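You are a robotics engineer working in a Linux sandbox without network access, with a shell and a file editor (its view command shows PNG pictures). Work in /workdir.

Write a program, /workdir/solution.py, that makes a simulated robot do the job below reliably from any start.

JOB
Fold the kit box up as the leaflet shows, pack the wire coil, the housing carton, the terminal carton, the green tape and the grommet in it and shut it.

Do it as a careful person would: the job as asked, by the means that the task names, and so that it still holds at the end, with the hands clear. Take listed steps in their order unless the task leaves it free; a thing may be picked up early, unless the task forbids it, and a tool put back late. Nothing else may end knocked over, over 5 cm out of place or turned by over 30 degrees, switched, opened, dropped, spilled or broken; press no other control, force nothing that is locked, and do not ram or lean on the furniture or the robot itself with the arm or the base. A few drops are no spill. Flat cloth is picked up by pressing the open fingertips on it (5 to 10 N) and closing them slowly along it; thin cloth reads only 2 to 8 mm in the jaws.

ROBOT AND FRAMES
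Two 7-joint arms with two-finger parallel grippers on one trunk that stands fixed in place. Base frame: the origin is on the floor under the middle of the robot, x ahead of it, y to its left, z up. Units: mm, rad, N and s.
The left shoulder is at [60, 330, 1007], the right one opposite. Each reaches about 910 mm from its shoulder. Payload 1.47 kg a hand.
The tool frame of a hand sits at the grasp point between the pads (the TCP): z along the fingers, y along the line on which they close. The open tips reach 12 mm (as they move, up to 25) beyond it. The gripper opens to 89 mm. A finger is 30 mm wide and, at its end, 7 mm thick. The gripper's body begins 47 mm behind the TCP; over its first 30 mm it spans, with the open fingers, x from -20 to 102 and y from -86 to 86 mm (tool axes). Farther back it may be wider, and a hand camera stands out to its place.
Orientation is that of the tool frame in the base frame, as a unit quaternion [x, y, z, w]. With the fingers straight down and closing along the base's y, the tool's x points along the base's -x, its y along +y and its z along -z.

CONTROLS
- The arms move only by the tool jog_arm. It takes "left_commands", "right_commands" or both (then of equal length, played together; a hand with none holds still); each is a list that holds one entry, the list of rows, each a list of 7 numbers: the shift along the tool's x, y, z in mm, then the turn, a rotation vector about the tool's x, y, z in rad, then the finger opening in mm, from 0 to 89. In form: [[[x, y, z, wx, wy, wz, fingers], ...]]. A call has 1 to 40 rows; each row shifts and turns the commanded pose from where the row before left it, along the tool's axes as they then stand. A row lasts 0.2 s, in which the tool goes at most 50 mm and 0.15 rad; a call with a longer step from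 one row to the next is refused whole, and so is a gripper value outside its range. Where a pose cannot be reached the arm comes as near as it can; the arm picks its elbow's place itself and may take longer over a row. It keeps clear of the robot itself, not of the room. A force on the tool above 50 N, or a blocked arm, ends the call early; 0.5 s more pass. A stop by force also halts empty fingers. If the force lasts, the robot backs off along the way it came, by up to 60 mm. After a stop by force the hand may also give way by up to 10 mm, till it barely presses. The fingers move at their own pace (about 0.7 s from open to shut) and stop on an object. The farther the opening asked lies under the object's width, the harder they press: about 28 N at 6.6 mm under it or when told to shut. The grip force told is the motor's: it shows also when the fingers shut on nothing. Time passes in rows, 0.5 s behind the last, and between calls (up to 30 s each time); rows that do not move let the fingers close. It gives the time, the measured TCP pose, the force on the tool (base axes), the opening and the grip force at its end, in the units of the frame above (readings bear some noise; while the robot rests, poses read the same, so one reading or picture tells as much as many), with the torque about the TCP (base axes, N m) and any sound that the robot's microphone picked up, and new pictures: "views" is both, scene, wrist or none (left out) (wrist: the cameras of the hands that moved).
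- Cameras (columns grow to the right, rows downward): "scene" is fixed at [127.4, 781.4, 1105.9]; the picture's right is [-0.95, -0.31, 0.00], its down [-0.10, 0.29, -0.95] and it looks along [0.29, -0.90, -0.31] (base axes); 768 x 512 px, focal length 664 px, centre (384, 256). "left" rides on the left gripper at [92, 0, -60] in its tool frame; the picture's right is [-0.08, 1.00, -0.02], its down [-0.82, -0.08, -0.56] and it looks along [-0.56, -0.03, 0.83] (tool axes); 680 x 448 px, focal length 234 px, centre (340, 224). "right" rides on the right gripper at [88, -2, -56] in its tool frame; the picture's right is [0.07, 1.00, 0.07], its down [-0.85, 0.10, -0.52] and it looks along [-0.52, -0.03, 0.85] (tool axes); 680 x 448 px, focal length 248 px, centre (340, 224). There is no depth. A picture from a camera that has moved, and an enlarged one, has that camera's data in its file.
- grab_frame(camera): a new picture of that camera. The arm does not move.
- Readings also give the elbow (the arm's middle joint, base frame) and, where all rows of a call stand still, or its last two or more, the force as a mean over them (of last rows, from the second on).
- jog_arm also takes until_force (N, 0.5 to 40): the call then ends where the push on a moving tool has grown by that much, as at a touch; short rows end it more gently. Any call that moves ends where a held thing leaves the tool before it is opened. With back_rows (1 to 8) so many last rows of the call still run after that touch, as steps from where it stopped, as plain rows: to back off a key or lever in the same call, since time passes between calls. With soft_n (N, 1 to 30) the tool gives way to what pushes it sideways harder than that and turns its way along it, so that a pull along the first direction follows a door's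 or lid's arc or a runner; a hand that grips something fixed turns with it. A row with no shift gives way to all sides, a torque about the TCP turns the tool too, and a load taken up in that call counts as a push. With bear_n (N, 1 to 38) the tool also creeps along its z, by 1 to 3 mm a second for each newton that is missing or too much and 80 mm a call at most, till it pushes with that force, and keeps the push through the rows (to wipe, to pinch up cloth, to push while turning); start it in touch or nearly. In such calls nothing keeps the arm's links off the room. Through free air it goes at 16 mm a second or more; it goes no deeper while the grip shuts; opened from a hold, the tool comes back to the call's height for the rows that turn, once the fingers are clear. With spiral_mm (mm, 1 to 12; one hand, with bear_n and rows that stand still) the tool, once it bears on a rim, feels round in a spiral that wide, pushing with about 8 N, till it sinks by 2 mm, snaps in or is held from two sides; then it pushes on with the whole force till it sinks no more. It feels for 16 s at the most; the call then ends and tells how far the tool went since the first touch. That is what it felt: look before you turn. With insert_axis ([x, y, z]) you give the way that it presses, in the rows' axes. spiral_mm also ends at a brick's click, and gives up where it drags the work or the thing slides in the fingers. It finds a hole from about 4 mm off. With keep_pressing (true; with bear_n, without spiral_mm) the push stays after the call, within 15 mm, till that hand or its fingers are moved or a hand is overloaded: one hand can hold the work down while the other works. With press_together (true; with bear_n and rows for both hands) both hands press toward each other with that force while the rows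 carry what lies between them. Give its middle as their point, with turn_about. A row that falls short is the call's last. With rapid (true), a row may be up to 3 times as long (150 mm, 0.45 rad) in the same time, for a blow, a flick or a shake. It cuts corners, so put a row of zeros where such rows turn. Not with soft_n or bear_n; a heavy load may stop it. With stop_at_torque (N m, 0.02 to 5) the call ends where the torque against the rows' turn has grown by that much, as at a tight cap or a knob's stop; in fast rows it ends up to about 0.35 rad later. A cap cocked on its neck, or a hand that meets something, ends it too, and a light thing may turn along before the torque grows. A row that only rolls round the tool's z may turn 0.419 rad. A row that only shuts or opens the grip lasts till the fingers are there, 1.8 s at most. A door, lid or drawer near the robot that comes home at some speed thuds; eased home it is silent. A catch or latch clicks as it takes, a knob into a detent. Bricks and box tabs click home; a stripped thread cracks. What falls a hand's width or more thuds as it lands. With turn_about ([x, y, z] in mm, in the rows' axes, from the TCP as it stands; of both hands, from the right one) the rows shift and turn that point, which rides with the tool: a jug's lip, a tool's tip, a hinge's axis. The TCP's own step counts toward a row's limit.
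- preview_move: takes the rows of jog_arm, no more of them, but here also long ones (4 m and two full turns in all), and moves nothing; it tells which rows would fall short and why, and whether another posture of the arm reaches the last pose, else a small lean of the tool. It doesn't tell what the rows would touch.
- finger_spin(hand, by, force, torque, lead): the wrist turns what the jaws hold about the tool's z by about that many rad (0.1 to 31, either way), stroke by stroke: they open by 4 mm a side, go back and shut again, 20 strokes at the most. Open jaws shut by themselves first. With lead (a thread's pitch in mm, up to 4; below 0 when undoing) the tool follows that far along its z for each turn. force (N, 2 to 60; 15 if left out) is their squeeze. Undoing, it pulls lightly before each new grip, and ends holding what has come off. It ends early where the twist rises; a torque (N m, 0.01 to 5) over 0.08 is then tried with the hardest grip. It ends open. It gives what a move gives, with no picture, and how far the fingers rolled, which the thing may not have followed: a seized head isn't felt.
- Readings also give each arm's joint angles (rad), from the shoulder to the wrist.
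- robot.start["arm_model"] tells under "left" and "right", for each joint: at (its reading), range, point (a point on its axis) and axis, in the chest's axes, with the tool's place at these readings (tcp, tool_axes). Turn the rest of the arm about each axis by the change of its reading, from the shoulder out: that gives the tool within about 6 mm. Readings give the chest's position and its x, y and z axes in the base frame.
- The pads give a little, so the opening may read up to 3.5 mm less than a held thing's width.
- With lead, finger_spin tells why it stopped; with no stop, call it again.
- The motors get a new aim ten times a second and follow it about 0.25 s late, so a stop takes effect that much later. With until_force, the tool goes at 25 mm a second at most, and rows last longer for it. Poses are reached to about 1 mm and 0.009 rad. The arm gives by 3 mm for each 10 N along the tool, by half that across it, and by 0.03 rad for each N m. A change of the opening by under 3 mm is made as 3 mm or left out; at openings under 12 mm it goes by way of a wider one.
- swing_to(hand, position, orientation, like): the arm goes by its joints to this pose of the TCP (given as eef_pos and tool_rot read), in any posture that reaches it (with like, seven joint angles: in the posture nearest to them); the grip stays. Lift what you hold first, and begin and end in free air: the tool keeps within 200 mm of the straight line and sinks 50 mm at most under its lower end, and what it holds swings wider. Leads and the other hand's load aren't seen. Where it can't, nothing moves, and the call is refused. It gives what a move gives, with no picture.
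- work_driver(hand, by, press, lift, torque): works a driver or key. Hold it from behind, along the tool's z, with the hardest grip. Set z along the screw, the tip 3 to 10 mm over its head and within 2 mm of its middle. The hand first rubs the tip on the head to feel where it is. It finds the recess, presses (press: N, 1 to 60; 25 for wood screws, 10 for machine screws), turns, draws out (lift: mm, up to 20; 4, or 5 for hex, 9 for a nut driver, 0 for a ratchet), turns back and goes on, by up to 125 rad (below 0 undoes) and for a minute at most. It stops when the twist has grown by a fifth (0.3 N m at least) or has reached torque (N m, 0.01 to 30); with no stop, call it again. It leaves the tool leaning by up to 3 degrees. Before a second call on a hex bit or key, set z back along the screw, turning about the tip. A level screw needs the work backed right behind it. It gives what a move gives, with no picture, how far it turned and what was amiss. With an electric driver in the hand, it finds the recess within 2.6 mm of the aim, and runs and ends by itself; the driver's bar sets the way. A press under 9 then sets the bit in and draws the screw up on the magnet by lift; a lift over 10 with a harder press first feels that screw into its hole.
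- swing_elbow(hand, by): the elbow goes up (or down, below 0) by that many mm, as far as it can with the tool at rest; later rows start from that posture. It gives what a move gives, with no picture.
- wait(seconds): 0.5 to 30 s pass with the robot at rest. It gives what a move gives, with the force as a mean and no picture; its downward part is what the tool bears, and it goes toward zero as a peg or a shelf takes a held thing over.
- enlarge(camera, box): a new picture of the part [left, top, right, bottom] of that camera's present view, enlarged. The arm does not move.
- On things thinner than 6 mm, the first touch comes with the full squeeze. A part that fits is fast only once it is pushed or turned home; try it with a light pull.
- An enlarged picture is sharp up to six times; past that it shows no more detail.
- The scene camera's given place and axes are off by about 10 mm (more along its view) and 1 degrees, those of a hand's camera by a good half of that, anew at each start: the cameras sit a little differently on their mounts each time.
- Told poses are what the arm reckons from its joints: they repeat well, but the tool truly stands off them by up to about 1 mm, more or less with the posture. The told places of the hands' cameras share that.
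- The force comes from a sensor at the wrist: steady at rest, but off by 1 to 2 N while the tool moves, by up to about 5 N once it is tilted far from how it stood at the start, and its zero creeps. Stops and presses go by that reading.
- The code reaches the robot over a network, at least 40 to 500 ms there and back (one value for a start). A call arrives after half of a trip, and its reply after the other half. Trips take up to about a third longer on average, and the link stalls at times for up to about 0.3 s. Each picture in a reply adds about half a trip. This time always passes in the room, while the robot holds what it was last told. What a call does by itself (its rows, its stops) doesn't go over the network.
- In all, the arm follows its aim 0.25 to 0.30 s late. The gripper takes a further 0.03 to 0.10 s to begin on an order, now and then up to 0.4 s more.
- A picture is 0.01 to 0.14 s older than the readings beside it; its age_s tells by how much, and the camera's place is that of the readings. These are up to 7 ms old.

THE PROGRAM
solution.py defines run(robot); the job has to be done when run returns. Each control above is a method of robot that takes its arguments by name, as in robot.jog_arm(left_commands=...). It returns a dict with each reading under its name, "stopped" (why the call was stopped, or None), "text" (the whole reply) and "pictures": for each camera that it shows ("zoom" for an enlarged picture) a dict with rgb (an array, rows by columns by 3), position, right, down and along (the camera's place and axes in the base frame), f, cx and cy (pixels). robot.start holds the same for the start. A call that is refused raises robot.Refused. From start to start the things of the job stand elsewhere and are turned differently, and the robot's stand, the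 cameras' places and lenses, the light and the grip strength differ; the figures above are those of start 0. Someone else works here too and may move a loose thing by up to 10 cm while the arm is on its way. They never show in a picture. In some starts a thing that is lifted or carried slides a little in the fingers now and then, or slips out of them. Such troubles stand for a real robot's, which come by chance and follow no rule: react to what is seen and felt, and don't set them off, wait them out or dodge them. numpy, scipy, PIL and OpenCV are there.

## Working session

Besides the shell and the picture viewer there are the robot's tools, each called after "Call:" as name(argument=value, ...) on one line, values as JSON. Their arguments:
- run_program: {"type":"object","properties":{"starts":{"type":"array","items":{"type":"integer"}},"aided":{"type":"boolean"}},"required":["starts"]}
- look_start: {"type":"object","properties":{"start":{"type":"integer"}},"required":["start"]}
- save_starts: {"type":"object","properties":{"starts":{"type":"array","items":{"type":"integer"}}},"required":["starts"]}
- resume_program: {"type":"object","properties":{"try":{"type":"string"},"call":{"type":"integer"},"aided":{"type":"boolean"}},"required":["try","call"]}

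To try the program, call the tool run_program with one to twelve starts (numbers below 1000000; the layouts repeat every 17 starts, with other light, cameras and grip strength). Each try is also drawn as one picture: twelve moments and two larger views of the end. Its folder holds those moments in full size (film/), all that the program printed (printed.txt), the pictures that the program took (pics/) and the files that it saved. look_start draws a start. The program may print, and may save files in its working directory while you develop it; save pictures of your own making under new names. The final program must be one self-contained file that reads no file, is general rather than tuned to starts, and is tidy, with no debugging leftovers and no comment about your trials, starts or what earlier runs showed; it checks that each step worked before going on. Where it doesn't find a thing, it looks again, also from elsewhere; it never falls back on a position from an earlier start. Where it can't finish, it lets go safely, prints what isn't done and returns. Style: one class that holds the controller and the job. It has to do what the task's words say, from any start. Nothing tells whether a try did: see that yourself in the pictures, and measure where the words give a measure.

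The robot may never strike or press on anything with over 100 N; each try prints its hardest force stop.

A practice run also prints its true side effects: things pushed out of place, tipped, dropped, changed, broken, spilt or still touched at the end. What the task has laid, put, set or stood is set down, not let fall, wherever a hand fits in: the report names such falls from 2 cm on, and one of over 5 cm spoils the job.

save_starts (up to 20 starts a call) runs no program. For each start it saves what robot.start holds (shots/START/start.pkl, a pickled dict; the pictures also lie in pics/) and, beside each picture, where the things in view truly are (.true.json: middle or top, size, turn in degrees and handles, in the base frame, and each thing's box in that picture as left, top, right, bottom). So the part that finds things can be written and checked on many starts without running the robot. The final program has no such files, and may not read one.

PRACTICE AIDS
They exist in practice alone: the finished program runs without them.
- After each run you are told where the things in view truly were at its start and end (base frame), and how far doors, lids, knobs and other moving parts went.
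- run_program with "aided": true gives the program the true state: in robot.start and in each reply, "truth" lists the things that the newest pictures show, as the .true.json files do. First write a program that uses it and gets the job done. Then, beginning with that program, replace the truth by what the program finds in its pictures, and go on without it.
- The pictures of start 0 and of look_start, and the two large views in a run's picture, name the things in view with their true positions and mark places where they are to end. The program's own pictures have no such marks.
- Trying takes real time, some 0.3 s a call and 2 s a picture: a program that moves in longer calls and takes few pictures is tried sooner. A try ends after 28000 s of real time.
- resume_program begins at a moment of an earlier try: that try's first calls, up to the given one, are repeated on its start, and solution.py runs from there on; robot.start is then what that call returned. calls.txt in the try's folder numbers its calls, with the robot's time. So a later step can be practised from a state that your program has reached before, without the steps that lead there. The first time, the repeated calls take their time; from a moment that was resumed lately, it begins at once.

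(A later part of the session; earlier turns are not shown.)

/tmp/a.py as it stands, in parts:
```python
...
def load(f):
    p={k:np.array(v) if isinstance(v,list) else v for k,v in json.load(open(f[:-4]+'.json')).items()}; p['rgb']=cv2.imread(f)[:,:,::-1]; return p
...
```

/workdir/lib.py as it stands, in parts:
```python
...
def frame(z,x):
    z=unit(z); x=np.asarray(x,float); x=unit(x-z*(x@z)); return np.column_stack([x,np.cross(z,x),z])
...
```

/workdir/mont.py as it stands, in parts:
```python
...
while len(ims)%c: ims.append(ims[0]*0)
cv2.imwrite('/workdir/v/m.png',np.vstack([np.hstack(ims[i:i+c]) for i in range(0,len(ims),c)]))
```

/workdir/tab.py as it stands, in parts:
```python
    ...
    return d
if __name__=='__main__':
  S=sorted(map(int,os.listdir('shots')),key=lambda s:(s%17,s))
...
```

```bash
mkdir -p /workdir/src && cd /workdir/src && cat > 10_head.py <<'E'
"""Folds the kit box as its leaflet shows, packs the five parts in it and shuts it.

Box frame: the origin lies on the table under the middle of the box's floor, v points to the
lid, u to the side wall that is farther from the robot, z up. The hand on the lid's side is the
"rear" hand, the other the "front" hand. Lengths are in mm, forces in N, angles in degrees.
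"""
import itertools
from collections import namedtuple

import cv2
import numpy as np
from scipy import ndimage, optimize
from scipy.spatial.transform import Rotation

X, Y, Z = U, V, _ = np.eye(3)
HANDS = ('left', 'right')
SIDE = {'left': 1, 'right': -1}
OPEN = 89

# One waypoint of a hand: TCP, tool axes, finger opening, longest row. None keeps what was.
Aim = namedtuple('Aim', 'p R gap step', defaults=(None,) * 4)
STAY = Aim()
E
cat > 20_math.py <<'E'


def unit(v):
    return np.asarray(v, float) / np.linalg.norm(v)


def turn(axis, angle):
    return Rotation.from_rotvec(unit(axis) * np.radians(angle)).as_matrix()


def cos(angle):
    return np.cos(np.radians(angle))


def sin(angle):
    return np.sin(np.radians(angle))


def heading(v):
    return np.degrees(np.arctan2(v[1], v[0]))


def level(angle):
    """The horizontal direction with this heading."""
    return X * cos(angle) + Y * sin(angle)


def wrap(angle, period=360):
    return (angle + period / 2) % period - period / 2


def axes(fingers, camera):
    """Tool axes with the fingers along one direction and the camera toward another."""
    z = unit(fingers)
    x = unit(camera - z * (camera @ z))
    return np.column_stack([x, np.cross(z, x), z])


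def upright(camera, toward=X, lean=0):
    """Tool axes with the fingers down and the wrist leaning toward a direction."""
    return axes(-Z * cos(lean) - toward * sin(lean), camera)


def tip_length(gap):
    """How far the fingertips reach beyond the TCP at this opening."""
    return np.interp(gap, [0, 20, 45, 60, 75, 89], [24, 25, 23.5, 21.3, 17.5, 12.2])


def forward(arm, q):
    """TCP, tool axes and Jacobian (mm and rad for each rad) of an arm at joint angles q."""
    R, t, points, spindles = np.eye(3), np.zeros(3), [], []
    turns = Rotation.from_rotvec(arm['axis'] * (q - arm['at'])[:, None]).as_matrix()
    for M, point, axis in zip(turns, arm['point'], arm['axis']):
        points.append(R @ point + t)
        spindles.append(R @ axis)
        t, R = t + R @ (point - M @ point), R @ M
    tcp = R @ arm['tcp'] + t
    return tcp, R @ arm['tool_axes'], np.hstack([np.cross(spindles, tcp - points), spindles]).T


def inverse(arm, q, p, R, rounds=4):
    """Joint angles near q for a pose; the wrist's roll is left without limits."""
    q = np.array(q, float)
    scale = np.array([300., 300, 300, 1, 1, 1])
    for _ in range(rounds):
        tcp, tool, J = forward(arm, q)
        J = J / scale[:, None]
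        error = np.r_[p - tcp, Rotation.from_matrix(R @ tool.T).as_rotvec()] / scale
        change = J.T @ np.linalg.solve(J @ J.T + 1e-3 * np.eye(6), error)
        q += change / max(1, abs(change).max() / .4)
    return q


def project(view, points):
    """Columns and rows of base frame points in a picture."""
    d = (points - view['eye']) @ view['axes']
    return view['centre'] + view['f'] * d[..., :2] / np.maximum(d[..., 2:], 1)
E
cat > 30_motion.py <<'E'


class KitBoxJob:
    def __init__(self, robot):
        self.robot = robot
        self.now = dict(robot.start)
        self.gap = dict.fromkeys(HANDS, OPEN)
        self.sent, self.arm, self.mount, self.press_axis = {}, {}, {}, {}
        self.lens_error = {hand: np.zeros(7) for hand in HANDS}
        chest = np.array(robot.start['chest position'])
        for hand in HANDS:
            self.sync(hand)
            arm = {key: np.array(value, float) for key, value in robot.start['arm_model'][hand].items()}
            arm.update(point=arm['point'] + chest, tcp=arm['tcp'] + chest, tool_axes=arm['tool_axes'].T)
            self.arm[hand] = arm
            self.mount[hand] = self.tool(hand).T @ (robot.start['pictures'][hand]['position'] - self.tcp(hand))
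        self.rear, self.front = HANDS
        self.origin, self.frame = np.array([0., 0, 740]), np.eye(3)

    # ------------------------------------------------------------------ readings

    def tcp(self, hand):
        return np.array(self.now[hand + '_eef_pos'], float)

    def tool(self, hand):
        return Rotation.from_quat(self.now[hand + '_tool_rot']).as_matrix()

    def width(self, hand):
        return self.now[hand + '_gripper_width']

    def force(self, hand):
        return np.array(self.now[hand + '_ft_force'], float)

    def torque(self, hand):
        return np.array(self.now[hand + '_ft_torque'], float)

    def joints(self, hand):
        return np.array(self.now[hand + '_joint angles'], float)

    def shoulder(self, hand):
        return self.arm[hand]['point'][0]

    def tip(self, hand):
        """The point between the fingertips, in the box frame."""
        return self.to_box(self.tcp(hand) + self.tool(hand)[:, 2] * tip_length(self.width(hand)))

    def to_base(self, points):
        return self.origin + np.asarray(points, float) @ self.frame.T

    def to_box(self, points):
        return (points - self.origin) @ self.frame

    def give(self, hand):
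        """How far the fingertips yield to a force, in mm for each N."""
        _, R, J = forward(self.arm[hand], self.joints(hand))
        J = J[:3] + np.cross(J[3:].T, R[:, 2] * tip_length(0)).T
        return J @ np.diag([1.1] * 4 + [1.5] * 3) @ J.T / 1e6 + R @ np.diag([.13, .13, .26]) @ R.T

    # ------------------------------------------------------------------ motion

    def sync(self, hand):
        self.sent[hand] = self.tcp(hand), self.tool(hand)

    def aim(self, tip, R, gap=0, step=None):
        """The waypoint for a place of the fingertips and tool axes given in the box frame."""
        R = axes(self.frame @ R[:, 2], self.frame @ R[:, 0])
        return Aim(self.to_base(tip) - R[:, 2] * tip_length(gap), R, gap, step)

    def path(self, hand, aims, step, swing):
        """One pose for each row through the waypoints, rolling the way that the wrist allows."""
        (p, R), gap, q, poses = self.sent[hand], self.gap[hand], self.joints(hand), []
        arm = self.arm[hand]
        for aim in aims:
            goal, Q = p if aim.p is None else aim.p, R if aim.R is None else aim.R
            gap = gap if aim.gap is None else aim.gap
            quat = Rotation.from_matrix(R.T @ Q).as_quat()
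            roll = wrap(2 * np.degrees(np.arctan2(quat[2], quat[3])))
            lean = Rotation.from_matrix(R.T @ Q @ turn(Z, -roll)).as_rotvec()
            options = []
            for roll in (roll, roll - np.copysign(360, roll)):
                n = int(np.ceil(max(.5, np.linalg.norm(goal - p) / (aim.step or step),
                                    np.hypot(np.linalg.norm(lean), np.radians(roll)) / swing)))
                leg = [Aim(p + (goal - p) * t, R @ Rotation.from_rotvec(lean * t).as_matrix() @ turn(Z, roll * t), gap)
                       for t in np.arange(1, n + 1) / n]
                end = q
                for pose in leg[2::3] + leg[-1:]:
                    end = inverse(arm, end, pose.p, pose.R, 3)
                options.append((abs(end[6]), leg, end))
                if abs(end[6]) < np.pi or n < 3:
                    break
            _, leg, q = min(options, key=lambda option: option[0])
            poses += leg
            p, R = goal, Q
        return poses

    def move_both(self, plans, step=45, swing=.14, **options):
        """Plays waypoints for one or both hands; tells whether they ran to their end."""
        paths = {hand: self.path(hand, aims, step, swing) for hand, aims in plans.items()}
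        length = max(map(len, paths.values()))
        for first in range(0, length, 40):
            rows = {}
            for hand, path in paths.items():
                part = (path + path[-1:] * (length - len(path)))[first:first + 40]
                rows[hand + '_commands'] = [[
                    [*map(float, R.T @ (b.p - p)), *map(float, Rotation.from_matrix(R.T @ b.R).as_rotvec()),
                     float(np.clip(b.gap, 0, OPEN))] for (p, R, *_), b in zip([self.sent[hand]] + part, part)]]
                self.sent[hand], self.gap[hand] = part[-1][:2], part[-1].gap
            self.note(self.robot.jog_arm(**rows, **options))
            for hand in paths:
                lag = np.linalg.norm(self.tcp(hand) - self.sent[hand][0])
                if self.now['stopped'] or 'bear_n' in options:
                    self.sync(hand)
                elif lag > 6 + 1.2 * np.linalg.norm(self.force(hand)):
                    self.sync(hand)
                    self.now['stopped'] = f'the {hand} arm fell short by {lag:.0f} mm'
            if self.now['stopped']:
                return False
        return True

    def note(self, reply):
        self.now.update({'heard': '', 'stopped': None, **reply})

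    def try_move(self, hand, *aims, **options):
        return self.move_both({hand: aims}, **options)

    def move(self, hand, *aims, **options):
        if not self.try_move(hand, *aims, **options):
            raise RuntimeError(f'a move was stopped: {self.now["stopped"]}')

    def wait(self, seconds):
        self.note(self.robot.wait(seconds=seconds))

    def travel(self, hand, aim, height):
        """Goes up, across with the fingertips at least this high over the table, and down to the aim."""
        self.sync(hand)
        floor = [-np.inf, -np.inf, self.origin[2] + height + tip_length(0)]
        self.move(hand, Aim(np.maximum(self.tcp(hand), floor)), Aim(np.maximum(aim.p, floor), aim.R, aim.gap), aim)
        self.sync(hand)

    def photo(self, hand):
        """A picture from a hand's camera, with the camera's place as told."""
        picture = self.robot.grab_frame(camera=hand)['pictures'][hand]
        return dict(hand=hand, rgb=picture['rgb'], eye=np.array(picture['position'], float), f=picture['f'],
                    axes=np.column_stack([picture['right'], picture['down'], picture['along']]),
                    centre=np.array([picture['cx'], picture['cy']]) - .5,
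                    hands={h: (self.tcp(h), self.tool(h), self.width(h)) for h in HANDS})

    def overhead(self, hand, eye, bearing, tilt=30):
        """The waypoint that puts a hand's camera at this place, looking down."""
        R = upright(level(bearing), level(bearing), -tilt)
        return Aim(eye - R @ self.mount[hand], R, OPEN)
E
cat > ../exp/survey.py <<'E'


import pickle
np.set_printoptions(precision=1, suppress=True, linewidth=200)
def run(robot):
    j=KitBoxJob(robot); out=[]; T={t['name']:t for t in robot.start['truth']}
    g0=robot.grab_frame
    def gf(**k):
        r=g0(**k); T.update({t['name']:t for t in r['truth']}); return r
    robot.grab_frame=gf
    def snap(h,tag):
        v=j.photo(h); v['tag']=tag; v['truth']=dict(T); out.append(v)
    def go(plans):
        if not j.move_both(plans): print('STOP',j.now['stopped'],[l for l in j.now['text'].split('\n') if 'reach' in l])
    snap('left','start'); snap('right','start')
    go({h:[Aim(np.array([310,200*SIDE[h],1090.]),upright(-X))] for h in HANDS})
    for h in HANDS: snap(h,'near'); print(j.joints(h))
    go({h:[j.overhead(h,np.array([570,300*SIDE[h],1190.]),0)] for h in HANDS})
    for h in HANDS: snap(h,'far'); print(j.joints(h))
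    park={h:Aim(np.array([400,400*SIDE[h],1070.]),upright(X)) for h in HANDS}
    go({h:[park[h]] for h in HANDS})
    for h in HANDS:
        b=T['kit box']; c=np.array(b['centre'])+level(b['yaw']+90)*85
        a=heading(c-j.shoulder(h))
        for k,(da,z,tl) in enumerate(((0,400,30),(85,300,20),(-85,300,20))):
            go({h:[j.overhead(h,c+Z*z+level(a+da)*(30-tl)*5,a+da,tl)]}); snap(h,'cal%d'%k)
        go({h:[park[h]]})
    for n in ('wire coil','housing carton','terminal carton','green tape','grommet'):
        c=np.array(T[n]['centre']); h='left' if c[1]>0 else 'right'; a=heading(c-j.shoulder(h)); c[2]=740
        go({h:[j.overhead(h,c+Z*330-level(a)*50,a),j.overhead(h,c+Z*220-level(a)*20,a)]}); snap(h,'top '+n)
        if np.linalg.norm(np.array(T[n]['centre'])[:2]-c[:2])>5: print('MOVED',n,c,T[n]['centre'])
        go({h:[j.overhead(h,c+Z*330-level(a)*50,a),park[h]]})
    pickle.dump(out,open('survey.pkl','wb'))
E
cd /workdir; cat > mk.sh <<'E'
#!/bin/bash
cat /workdir/src/*.py "$@" > /workdir/solution.py; python3 -m py_compile /workdir/solution.py
E
mkdir -p old; cp lib.py prim.py steps_046.py old/; ./mk.sh exp/survey.py
```

```text
(no output)
```

Call:
run_program(starts=[0,5], aided=true)

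```text
start 0: the program ran to its end; ended at 69 s after 38 calls; force stops 0; side effects: none; picture: runs/048_start0/film.png
truly, at the start (base frame, mm): kit box middle [412.0, -158.0, 746.0], turned 0.0 degrees; wire coil middle [481.0, -420.0, 752.0]; kit box inside top [412.0, -156.0, 747.0], turned 0.0 degrees; housing carton middle [346.0, 311.0, 759.0], turned 56.0 degrees; terminal carton middle [435.0, -504.0, 758.0], turned -115.0 degrees; green tape middle [450.0, 293.0, 754.0], turned 120.0 degrees; grommet middle [533.0, -550.0, 757.0], turned 47.0 degrees; kit box lid middle [413.0, 82.0, 746.0], turned to 0.0 degrees (shut 90.0, open 0.0); kit box back wall middle [413.0, -35.0, 746.0], turned to -0.0 degrees (shut 90.0, open 0.0); kit box left lid wing middle [306.0, 86.0, 746.0], turned to 0.0 degrees (shut 90.0, open 0.0); kit box left back ear middle [296.0, -35.0, 746.0], turned to 0.0 degrees (shut 90.0, open 0.0); kit box right lid wing middle [520.0, 85.0, 746.0], turned to 0.0 degrees (shut 90.0, open 0.0); kit box lid flap middle [414.0, 194.0, 746.0], turned to 0.0 degrees (shut 90.0, open 0.0); kit box right back ear middle [530.0, -36.0, 746.0], turned to 0.0 degrees (shut 90.0, open 0.0); kit box left front ear middle [294.0, -280.0, 746.0], turned to -0.0 degrees (shut 90.0, open 0.0); kit box left side middle [295.0, -157.0, 746.0], turned to 0.0 degrees (shut 90.0, open 0.0)
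truly, at the end (base frame, mm): kit box middle [412.0, -158.0, 746.0], turned 0.0 degrees; wire coil middle [481.0, -420.0, 752.0]; kit box inside top [412.0, -156.0, 747.0], turned 0.0 degrees; housing carton middle [346.0, 311.0, 759.0], turned 56.0 degrees; terminal carton middle [435.0, -504.0, 758.0], turned -115.0 degrees; green tape middle [450.0, 293.0, 754.0], turned 120.0 degrees; grommet middle [533.0, -550.0, 757.0], turned 47.0 degrees; kit box inner wall middle [411.0, -337.0, 746.0], turned to 0.0 degrees (shut 90.0, open 0.0); kit box wall top middle [411.0, -309.0, 746.0], turned to -0.0 degrees (shut 90.0, open 0.0); kit box front wall middle [412.0, -280.0, 746.0], turned to -0.0 degrees (shut 90.0, open 0.0); kit box left front ear middle [294.0, -280.0, 746.0], turned to -0.0 degrees (shut 90.0, open 0.0); kit box right front ear middle [529.0, -281.0, 746.0], turned to -0.0 degrees (shut 90.0, open 0.0); kit box lid flap middle [414.0, 194.0, 746.0], turned to 0.0 degrees (shut 90.0, open 0.0); kit box left side middle [295.0, -157.0, 746.0], turned to 0.0 degrees (shut 90.0, open 0.0); kit box right side middle [529.0, -158.0, 746.0], turned to 0.0 degrees (shut 90.0, open 0.0)
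truly, parts that move: kit box lid turns from 90 (shut) to 0 (open) degrees: 0 at the start, 0 to 0 on the way, 0 at the end; kit box back wall turns from 90 (shut) to 0 (open) degrees: -0 at the start, -0 to -0 on the way, -0 at the end; kit box left lid wing turns from 90 (shut) to 0 (open) degrees: 0 at the start, 0 to 0 on the way, 0 at the end; kit box left back ear turns from 90 (shut) to 0 (open) degrees: 0 at the start, 0 to 0 on the way, 0 at the end; kit box right lid wing turns from 90 (shut) to 0 (open) degrees: 0 at the start, 0 to 0 on the way, 0 at the end; kit box lid flap turns from 90 (shut) to 0 (open) degrees: 0 at the start, 0 to 0 on the way, 0 at the end; kit box right back ear turns from 90 (shut) to 0 (open) degrees: 0 at the start, 0 to 0 on the way, 0 at the end; kit box left front ear turns from 90 (shut) to 0 (open) degrees: -0 at the start, -0 to -0 on the way, -0 at the end
[ 0.6 -0.7 -0.1  2.3 -0.   1.5 -2.6]
[-0.9 -1.1  0.7  2.2  0.6  1.9  2.8]
[-0.3 -0.5  0.3  2.3  0.2  0.8 -0.1]
[-0.3 -0.5  0.3  2.3  0.1  0.8 -0. ]
STOP the left arm fell short by 93 mm ['left hand out of reach, approached as far as the arm can: row 6 (row 6: joint 2, 4 at its end (1 is at the shoulder); short by 18.0 mm and 0.0 rad)']

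start 5: the program ran to its end; ended at 72 s after 38 calls; force stops 0; side effects: none; picture: runs/048_start5/film.png
truly, at the start (base frame, mm): kit box middle [552.0, -131.0, 741.0], turned 1.0 degrees; wire coil middle [787.0, -381.0, 749.0]; kit box inside top [552.0, -130.0, 743.0], turned 1.0 degrees; housing carton middle [712.0, 313.0, 755.0], turned -57.0 degrees; terminal carton middle [438.0, -343.0, 753.0], turned 130.0 degrees; green tape middle [542.0, -540.0, 750.0], turned 53.0 degrees; grommet middle [448.0, 308.0, 752.0], turned 115.0 degrees; kit box left back ear middle [433.0, -12.0, 741.0], turned to 0.0 degrees (shut 90.0, open 0.0); kit box left lid wing middle [440.0, 109.0, 741.0], turned to 0.0 degrees (shut 90.0, open 0.0); kit box back wall middle [550.0, -9.0, 741.0], turned to -0.0 degrees (shut 90.0, open 0.0); kit box lid middle [548.0, 108.0, 741.0], turned to 0.0 degrees (shut 90.0, open 0.0); kit box inner wall middle [555.0, -311.0, 741.0], turned to 0.0 degrees (shut 90.0, open 0.0); kit box left side middle [435.0, -133.0, 741.0], turned to 0.0 degrees (shut 90.0, open 0.0); kit box wall top middle [554.0, -282.0, 741.0], turned to -0.0 degrees (shut 90.0, open 0.0); kit box left front ear middle [437.0, -256.0, 741.0], turned to -0.0 degrees (shut 90.0, open 0.0); kit box front wall middle [554.0, -254.0, 741.0], turned to -0.0 degrees (shut 90.0, open 0.0)
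truly, at the end (base frame, mm): kit box middle [552.0, -131.0, 741.0], turned 1.0 degrees; wire coil middle [787.0, -381.0, 749.0]; kit box inside top [552.0, -130.0, 743.0], turned 1.0 degrees; housing carton middle [712.0, 313.0, 755.0], turned -57.0 degrees; terminal carton middle [438.0, -343.0, 753.0], turned 130.0 degrees; green tape middle [542.0, -540.0, 750.0], turned 53.0 degrees; grommet middle [448.0, 308.0, 752.0], turned 115.0 degrees; kit box left front ear middle [437.0, -256.0, 741.0], turned to -0.0 degrees (shut 90.0, open 0.0); kit box inner wall middle [555.0, -311.0, 741.0], turned to 0.0 degrees (shut 90.0, open 0.0); kit box wall top middle [554.0, -282.0, 741.0], turned to -0.0 degrees (shut 90.0, open 0.0); kit box front wall middle [554.0, -254.0, 741.0], turned to -0.0 degrees (shut 90.0, open 0.0); kit box lid flap middle [546.0, 220.0, 741.0], turned to 0.0 degrees (shut 90.0, open 0.0); kit box left side middle [435.0, -133.0, 741.0], turned to 0.0 degrees (shut 90.0, open 0.0); kit box left lid wing middle [440.0, 109.0, 741.0], turned to 0.0 degrees (shut 90.0, open 0.0)
truly, parts that move: kit box left back ear turns from 90 (shut) to 0 (open) degrees: 0 at the start, 0 to 0 on the way, 0 at the end; kit box left lid wing turns from 90 (shut) to 0 (open) degrees: 0 at the start, 0 to 0 on the way, 0 at the end; kit box back wall turns from 90 (shut) to 0 (open) degrees: -0 at the start, -0 to -0 on the way, -0 at the end; kit box lid turns from 90 (shut) to 0 (open) degrees: 0 at the start, 0 to 0 on the way, 0 at the end; kit box inner wall turns from 90 (shut) to 0 (open) degrees: 0 at the start, 0 to 0 on the way, 0 at the end; kit box left side turns from 90 (shut) to 0 (open) degrees: 0 at the start, 0 to 0 on the way, 0 at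 the end; kit box wall top turns from 90 (shut) to 0 (open) degrees: -0 at the start, -0 to -0 on the way, -0 at the end; kit box left front ear turns from 90 (shut) to 0 (open) degrees: -0 at the start, -0 to -0 on the way, -0 at the end
[ 0.5 -0.7 -0.   2.3 -0.   1.5 -2.6]
[-0.8 -1.1  0.7  2.2  0.6  1.8  2.9]
[-0.3 -0.5  0.3  2.3  0.2  0.8 -0.1]
[-0.2 -0.4  0.3  2.3  0.1  0.8 -0. ]
```

```bash
cd /workdir && cat > vs.py <<'E'
import pickle,sys,cv2,numpy as np
def sheet(ims,c,w,name='/workdir/v/m.png',tags=None):
    o=[]
    for i,im in enumerate(ims):
        im=cv2.resize(np.ascontiguousarray(im),(w,w*im.shape[0]//im.shape[1]),interpolation=cv2.INTER_AREA)
        if tags: cv2.putText(im,str(tags[i]),(4,16),0,.55,(255,255,0),2)
        o.append(im)
    while len(o)%c: o.append(o[0]*0)
    cv2.imwrite(name,np.vstack([np.hstack(o[i:i+c]) for i in range(0,len(o),c)])[:,:,::-1])
if __name__=='__main__':
    V=pickle.load(open(sys.argv[1],'rb'))[1:]
    sheet([v['rgb'] for v in V],4,460,tags=[v['hand'][0]+' '+v['tag'] for v in V])
E
python3 vs.py runs/048_start0/survey.pkl; python3 -c "
import pickle
d=pickle.load(open('shots/5/start.pkl','rb')); print({k:v for k,v in d['pictures']['left'].items() if k!='rgb'}, d['left_tool_rot'])"
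```

```text
{'position': array([ 301.2,   42.4, 1115.8]), 'right': array([0.0327, 0.9952, 0.0924]), 'down': array([ 0.8625, -0.0748,  0.5004]), 'along': array([ 0.5049,  0.0634, -0.8608]), 'f': 272.9, 'cx': 340.0, 'cy': 224.0, 'age_s': 0.03} [0.0, 1.0, 0.0, 0.0]
```

View /workdir/v/m.png

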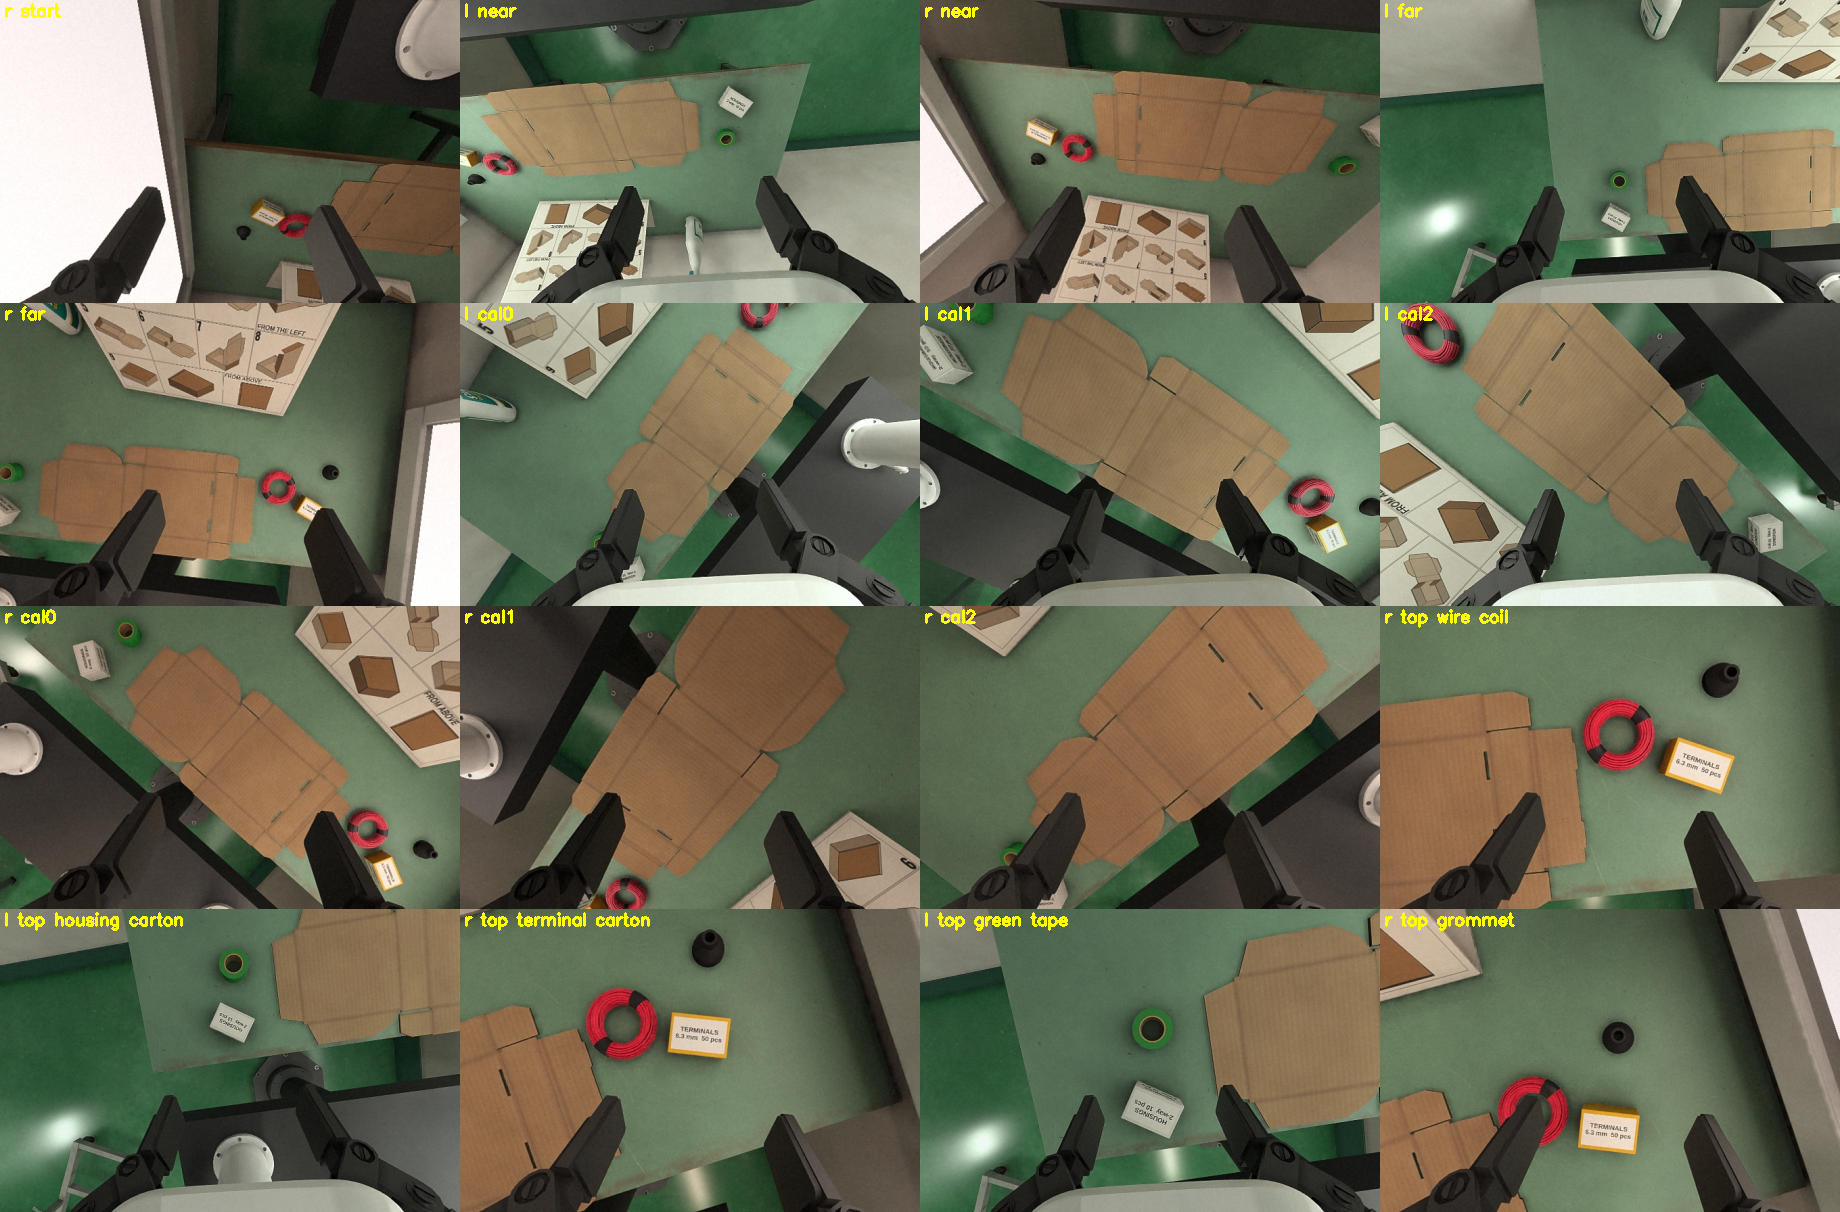

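```bash
cd /workdir && python3 - <<'E'
s=open('exp/survey.py').read()
s=s.replace("""        go({h:[j.overhead(h,c+Z*330-level(a)*50,a),j.overhead(h,c+Z*220-level(a)*20,a)]}); snap(h,'top '+n)""",
"""        tl=np.interp(np.linalg.norm((c-j.shoulder(h))[:2]),[350,550],[5,30]); e=c+level(a)*((30-tl)*3-20)
        go({h:[j.overhead(h,e+Z*330,a,tl),j.overhead(h,e+Z*220,a,tl)]}); snap(h,'top '+n)""").replace("go({h:[j.overhead(h,c+Z*330-level(a)*50,a),park[h]]})","go({h:[j.overhead(h,e+Z*330,a,tl),park[h]]})").replace("; print(j.joints(h))","")
open('exp/survey.py','w').write(s)
E
./mk.sh exp/survey.py
```

```text
(no output)
```

Call:
run_program(starts=[18,19,20,21,23,24,25,27,28,30,32,33], aided=true)

```text
start 18: the program ran to its end; ended at 60 s after 38 calls; force stops 0; side effects: none; picture: runs/049_start18/film.png
truly, at the start (base frame, mm): kit box middle [516.0, -93.0, 744.0], turned 45.0 degrees; wire coil middle [699.0, -403.0, 751.0]; kit box inside top [515.0, -92.0, 746.0], turned 45.0 degrees; housing carton middle [433.0, -319.0, 758.0], turned 107.0 degrees; terminal carton middle [460.0, 356.0, 756.0], turned -65.0 degrees; green tape middle [466.0, -395.0, 752.0], turned -146.0 degrees; grommet middle [595.0, 370.0, 755.0], turned -174.0 degrees; kit box right back ear middle [514.0, 76.0, 744.0], turned to 0.0 degrees (shut 90.0, open 0.0); kit box right lid wing middle [422.0, 155.0, 744.0], turned to 0.0 degrees (shut 90.0, open 0.0); kit box back wall middle [430.0, -6.0, 744.0], turned to -0.0 degrees (shut 90.0, open 0.0); kit box lid middle [348.0, 77.0, 744.0], turned to -0.0 degrees (shut 90.0, open 0.0); kit box left front ear middle [518.0, -263.0, 744.0], turned to -0.0 degrees (shut 90.0, open 0.0); kit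 box right side middle [600.0, -11.0, 744.0], turned to 0.0 degrees (shut 90.0, open 0.0); kit box lid flap middle [270.0, 158.0, 744.0], turned to -0.0 degrees (shut 90.0, open 0.0); kit box left lid wing middle [270.0, 5.0, 744.0], turned to 0.0 degrees (shut 90.0, open 0.0); kit box left back ear middle [347.0, -88.0, 744.0], turned to 0.0 degrees (shut 90.0, open 0.0)
truly, at the end (base frame, mm): kit box middle [516.0, -93.0, 744.0], turned 45.0 degrees; wire coil middle [699.0, -403.0, 751.0]; kit box inside top [515.0, -92.0, 746.0], turned 45.0 degrees; housing carton middle [433.0, -319.0, 758.0], turned 107.0 degrees; terminal carton middle [460.0, 356.0, 756.0], turned -65.0 degrees; green tape middle [466.0, -395.0, 752.0], turned -146.0 degrees; grommet middle [595.0, 370.0, 755.0], turned -174.0 degrees; kit box left front ear middle [518.0, -263.0, 744.0], turned to -0.0 degrees (shut 90.0, open 0.0); kit box left side middle [433.0, -175.0, 744.0], turned to 0.0 degrees (shut 90.0, open 0.0); kit box wall top middle [622.0, -201.0, 744.0], turned to -0.0 degrees (shut 90.0, open 0.0); kit box inner wall middle [642.0, -221.0, 744.0], turned to -0.0 degrees (shut 90.0, open 0.0); kit box front wall middle [602.0, -181.0, 744.0], turned to -0.0 degrees (shut 90.0, open 0.0); kit box left back ear middle [347.0, -88.0, 744.0], turned to 0.0 degrees (shut 90.0, open 0.0); kit box right lid wing middle [422.0, 155.0, 744.0], turned to 0.0 degrees (shut 90.0, open 0.0); kit box lid flap middle [270.0, 158.0, 744.0], turned to -0.0 degrees (shut 90.0, open 0.0); kit box right front ear middle [685.0, -99.0, 744.0], turned to -0.0 degrees (shut 90.0, open 0.0)
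truly, parts that move: kit box right back ear turns from 90 (shut) to 0 (open) degrees: 0 at the start, 0 to 0 on the way, 0 at the end; kit box right lid wing turns from 90 (shut) to 0 (open) degrees: 0 at the start, 0 to 0 on the way, 0 at the end; kit box back wall turns from 90 (shut) to 0 (open) degrees: -0 at the start, -0 to -0 on the way, -0 at the end; kit box lid turns from 90 (shut) to 0 (open) degrees: -0 at the start, -0 to -0 on the way, -0 at the end; kit box left front ear turns from 90 (shut) to 0 (open) degrees: -0 at the start, -0 to -0 on the way, -0 at the end; kit box right side turns from 90 (shut) to 0 (open) degrees: 0 at the start, 0 to 0 on the way, 0 at the end; kit box lid flap turns from 90 (shut) to 0 (open) degrees: -0 at the start, -0 to -0 on the way, -0 at the end; kit box left lid wing turns from 90 (shut) to 0 (open) degrees: 0 at the start, 0 to 0 on the way, 0 at the end
STOP stopped in row 8 (right hand): the arm was blocked (forearm on something outside); the commanded pose is now the measured one []
STOP stopped in row 9 (right hand): the arm was blocked (forearm on something outside); the commanded pose is now the measured one []
STOP stopped in row 6 (right hand): the arm was blocked; the commanded pose is now the measured one []
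STOP stopped in row 2 (right hand): the arm was blocked; the commanded pose is now the measured one []
STOP stopped in row 2 (right hand): the arm was blocked; the commanded pose is now the measured one []
STOP stopped in row 3 (right hand): the arm was blocked; the commanded pose is now the measured one []
STOP stopped in row 3 (right hand): the arm was blocked; the commanded pose is now the measured one []

start 19: the program ran to its end; ended at 76 s after 38 calls; force stops 0; side effects: none; picture: runs/049_start19/film.png
truly, at the start (base frame, mm): kit box middle [533.0, -202.0, 735.0], turned -17.0 degrees; wire coil middle [719.0, -567.0, 742.0]; kit box inside top [533.0, -201.0, 737.0], turned -17.0 degrees; housing carton middle [651.0, 191.0, 749.0], turned 66.0 degrees; terminal carton middle [534.0, -542.0, 747.0], turned 20.0 degrees; green tape middle [436.0, -467.0, 743.0], turned 23.0 degrees; grommet middle [432.0, 13.0, 748.0], turned -151.0 degrees; kit box left back ear middle [456.0, -52.0, 735.0], turned to 0.0 degrees (shut 90.0, open 0.0); kit box left lid wing middle [500.0, 61.0, 735.0], turned to 0.0 degrees (shut 90.0, open 0.0); kit box back wall middle [568.0, -85.0, 735.0], turned to -0.0 degrees (shut 90.0, open 0.0); kit box lid middle [602.0, 27.0, 735.0], turned to 0.0 degrees (shut 90.0, open 0.0); kit box left side middle [420.0, -168.0, 735.0], turned to 0.0 degrees (shut 90.0, open 0.0); kit box lid flap middle [634.0, 135.0, 735.0], turned to 0.0 degrees (shut 90.0, open 0.0); kit box right lid wing middle [705.0, -1.0, 735.0], turned to 0.0 degrees (shut 90.0, open 0.0); kit box right back ear middle [680.0, -119.0, 735.0], turned to 0.0 degrees (shut 90.0, open 0.0); kit box inner wall middle [481.0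, -374.0, 735.0], turned to 0.0 degrees (shut 90.0, open 0.0)
truly, at the end (base frame, mm): kit box middle [533.0, -202.0, 735.0], turned -17.0 degrees; wire coil middle [719.0, -567.0, 742.0]; kit box inside top [533.0, -201.0, 737.0], turned -17.0 degrees; housing carton middle [651.0, 191.0, 749.0], turned 66.0 degrees; terminal carton middle [534.0, -542.0, 747.0], turned 20.0 degrees; green tape middle [436.0, -467.0, 743.0], turned 23.0 degrees; grommet middle [432.0, 13.0, 748.0], turned -151.0 degrees; kit box inner wall middle [481.0, -374.0, 735.0], turned to 0.0 degrees (shut 90.0, open 0.0); kit box wall top middle [489.0, -347.0, 735.0], turned to -0.0 degrees (shut 90.0, open 0.0); kit box left front ear middle [385.0, -286.0, 735.0], turned to -0.0 degrees (shut 90.0, open 0.0); kit box front wall middle [497.0, -319.0, 735.0], turned to -0.0 degrees (shut 90.0, open 0.0); kit box right front ear middle [609.0, -353.0, 735.0], turned to -0.0 degrees (shut 90.0, open 0.0); kit box left side middle [420.0, -168.0, 735.0], turned to 0.0 degrees (shut 90.0, open 0.0); kit box right side middle [645.0, -236.0, 735.0], turned to 0.0 degrees (shut 90.0, open 0.0)
truly, parts that move: kit box left back ear turns from 90 (shut) to 0 (open) degrees: 0 at the start, 0 to 0 on the way, 0 at the end; kit box left lid wing turns from 90 (shut) to 0 (open) degrees: 0 at the start, 0 to 0 on the way, 0 at the end; kit box back wall turns from 90 (shut) to 0 (open) degrees: -0 at the start, -0 to -0 on the way, -0 at the end; kit box lid turns from 90 (shut) to 0 (open) degrees: 0 at the start, 0 to 0 on the way, 0 at the end; kit box left side turns from 90 (shut) to 0 (open) degrees: 0 at the start, 0 to 0 on the way, 0 at the end; kit box lid flap turns from 90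 (shut) to 0 (open) degrees: 0 at the start, 0 to 0 on the way, 0 at the end; kit box right lid wing turns from 90 (shut) to 0 (open) degrees: 0 at the start, 0 to 0 on the way, 0 at the end; kit box right back ear turns from 90 (shut) to 0 (open) degrees: 0 at the start, 0 to 0 on the way, 0 at the end

start 20: the program ran to its end; ended at 69 s after 38 calls; force stops 0; side effects: none; picture: runs/049_start20/film.png
truly, at the start (base frame, mm): kit box middle [632.0, -16.0, 739.0], turned 14.0 degrees; wire coil middle [782.0, -339.0, 746.0]; kit box inside top [632.0, -14.0, 741.0], turned 14.0 degrees; housing carton middle [647.0, 395.0, 754.0], turned -138.0 degrees; terminal carton middle [592.0, -336.0, 751.0], turned -95.0 degrees; green tape middle [503.0, -273.0, 747.0], turned -140.0 degrees; grommet middle [424.0, 349.0, 750.0], turned 51.0 degrees; kit box left back ear middle [489.0, 75.0, 739.0], turned to 0.0 degrees (shut 90.0, open 0.0); kit box left front ear middle [548.0, -163.0, 739.0], turned to -0.0 degrees (shut 90.0, open 0.0); kit box left lid wing middle [470.0, 194.0, 739.0], turned to 0.0 degrees (shut 90.0, open 0.0); kit box back wall middle [603.0, 103.0, 739.0], turned to -0.0 degrees (shut 90.0, open 0.0); kit box lid middle [575.0, 217.0, 739.0], turned to 0.0 degrees (shut 90.0, open 0.0); kit box left side middle [518.0, -44.0, 739.0], turned to 0.0 degrees (shut 90.0, open 0.0); kit box wall top middle [668.0, -163.0, 739.0], turned to -0.0 degrees (shut 90.0, open 0.0); kit box front wall middle [661.0, -135.0, 739.0], turned to -0.0 degrees (shut 90.0, open 0.0); kit box inner wall middle [675.0, -190.0, 739.0], turned to 0.0 degrees (shut 90.0, open 0.0)
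truly, at the end (base frame, mm): kit box middle [632.0, -16.0, 739.0], turned 14.0 degrees; wire coil middle [782.0, -339.0, 746.0]; kit box inside top [632.0, -14.0, 741.0], turned 14.0 degrees; housing carton middle [647.0, 395.0, 754.0], turned -138.0 degrees; terminal carton middle [592.0, -336.0, 751.0], turned -95.0 degrees; green tape middle [503.0, -273.0, 747.0], turned -140.0 degrees; grommet middle [424.0, 349.0, 750.0], turned 51.0 degrees; kit box lid flap middle [548.0, 326.0, 739.0], turned to 0.0 degrees (shut 90.0, open 0.0); kit box left lid wing middle [470.0, 194.0, 739.0], turned to 0.0 degrees (shut 90.0, open 0.0); kit box lid middle [575.0, 217.0, 739.0], turned to 0.0 degrees (shut 90.0, open 0.0); kit box left front ear middle [548.0, -163.0, 739.0], turned to -0.0 degrees (shut 90.0, open 0.0)
truly, parts that move: kit box left back ear turns from 90 (shut) to 0 (open) degrees: 0 at the start, 0 to 0 on the way, 0 at the end; kit box left front ear turns from 90 (shut) to 0 (open) degrees: -0 at the start, -0 to -0 on the way, -0 at the end; kit box left lid wing turns from 90 (shut) to 0 (open) degrees: 0 at the start, 0 to 0 on the way, 0 at the end; kit box back wall turns from 90 (shut) to 0 (open) degrees: -0 at the start, -0 to -0 on the way, -0 at the end; kit box lid turns from 90 (shut) to 0 (open) degrees: 0 at the start, 0 to 0 on the way, 0 at the end; kit box left side turns from 90 (shut) to 0 (open) degrees: 0 at the start, 0 to 0 on the way, 0 at the end; kit box wall top turns from 90 (shut) to 0 (open) degrees: -0 at the start, -0 to -0 on the way, -0 at the end; kit box front wall turns from 90 (shut) to 0 (open) degrees: -0 at the start, -0 to -0 on the way, -0 at the end

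start 21: the program ran to its end; ended at 69 s after 38 calls; force stops 0; side effects: none; picture: runs/049_start21/film.png
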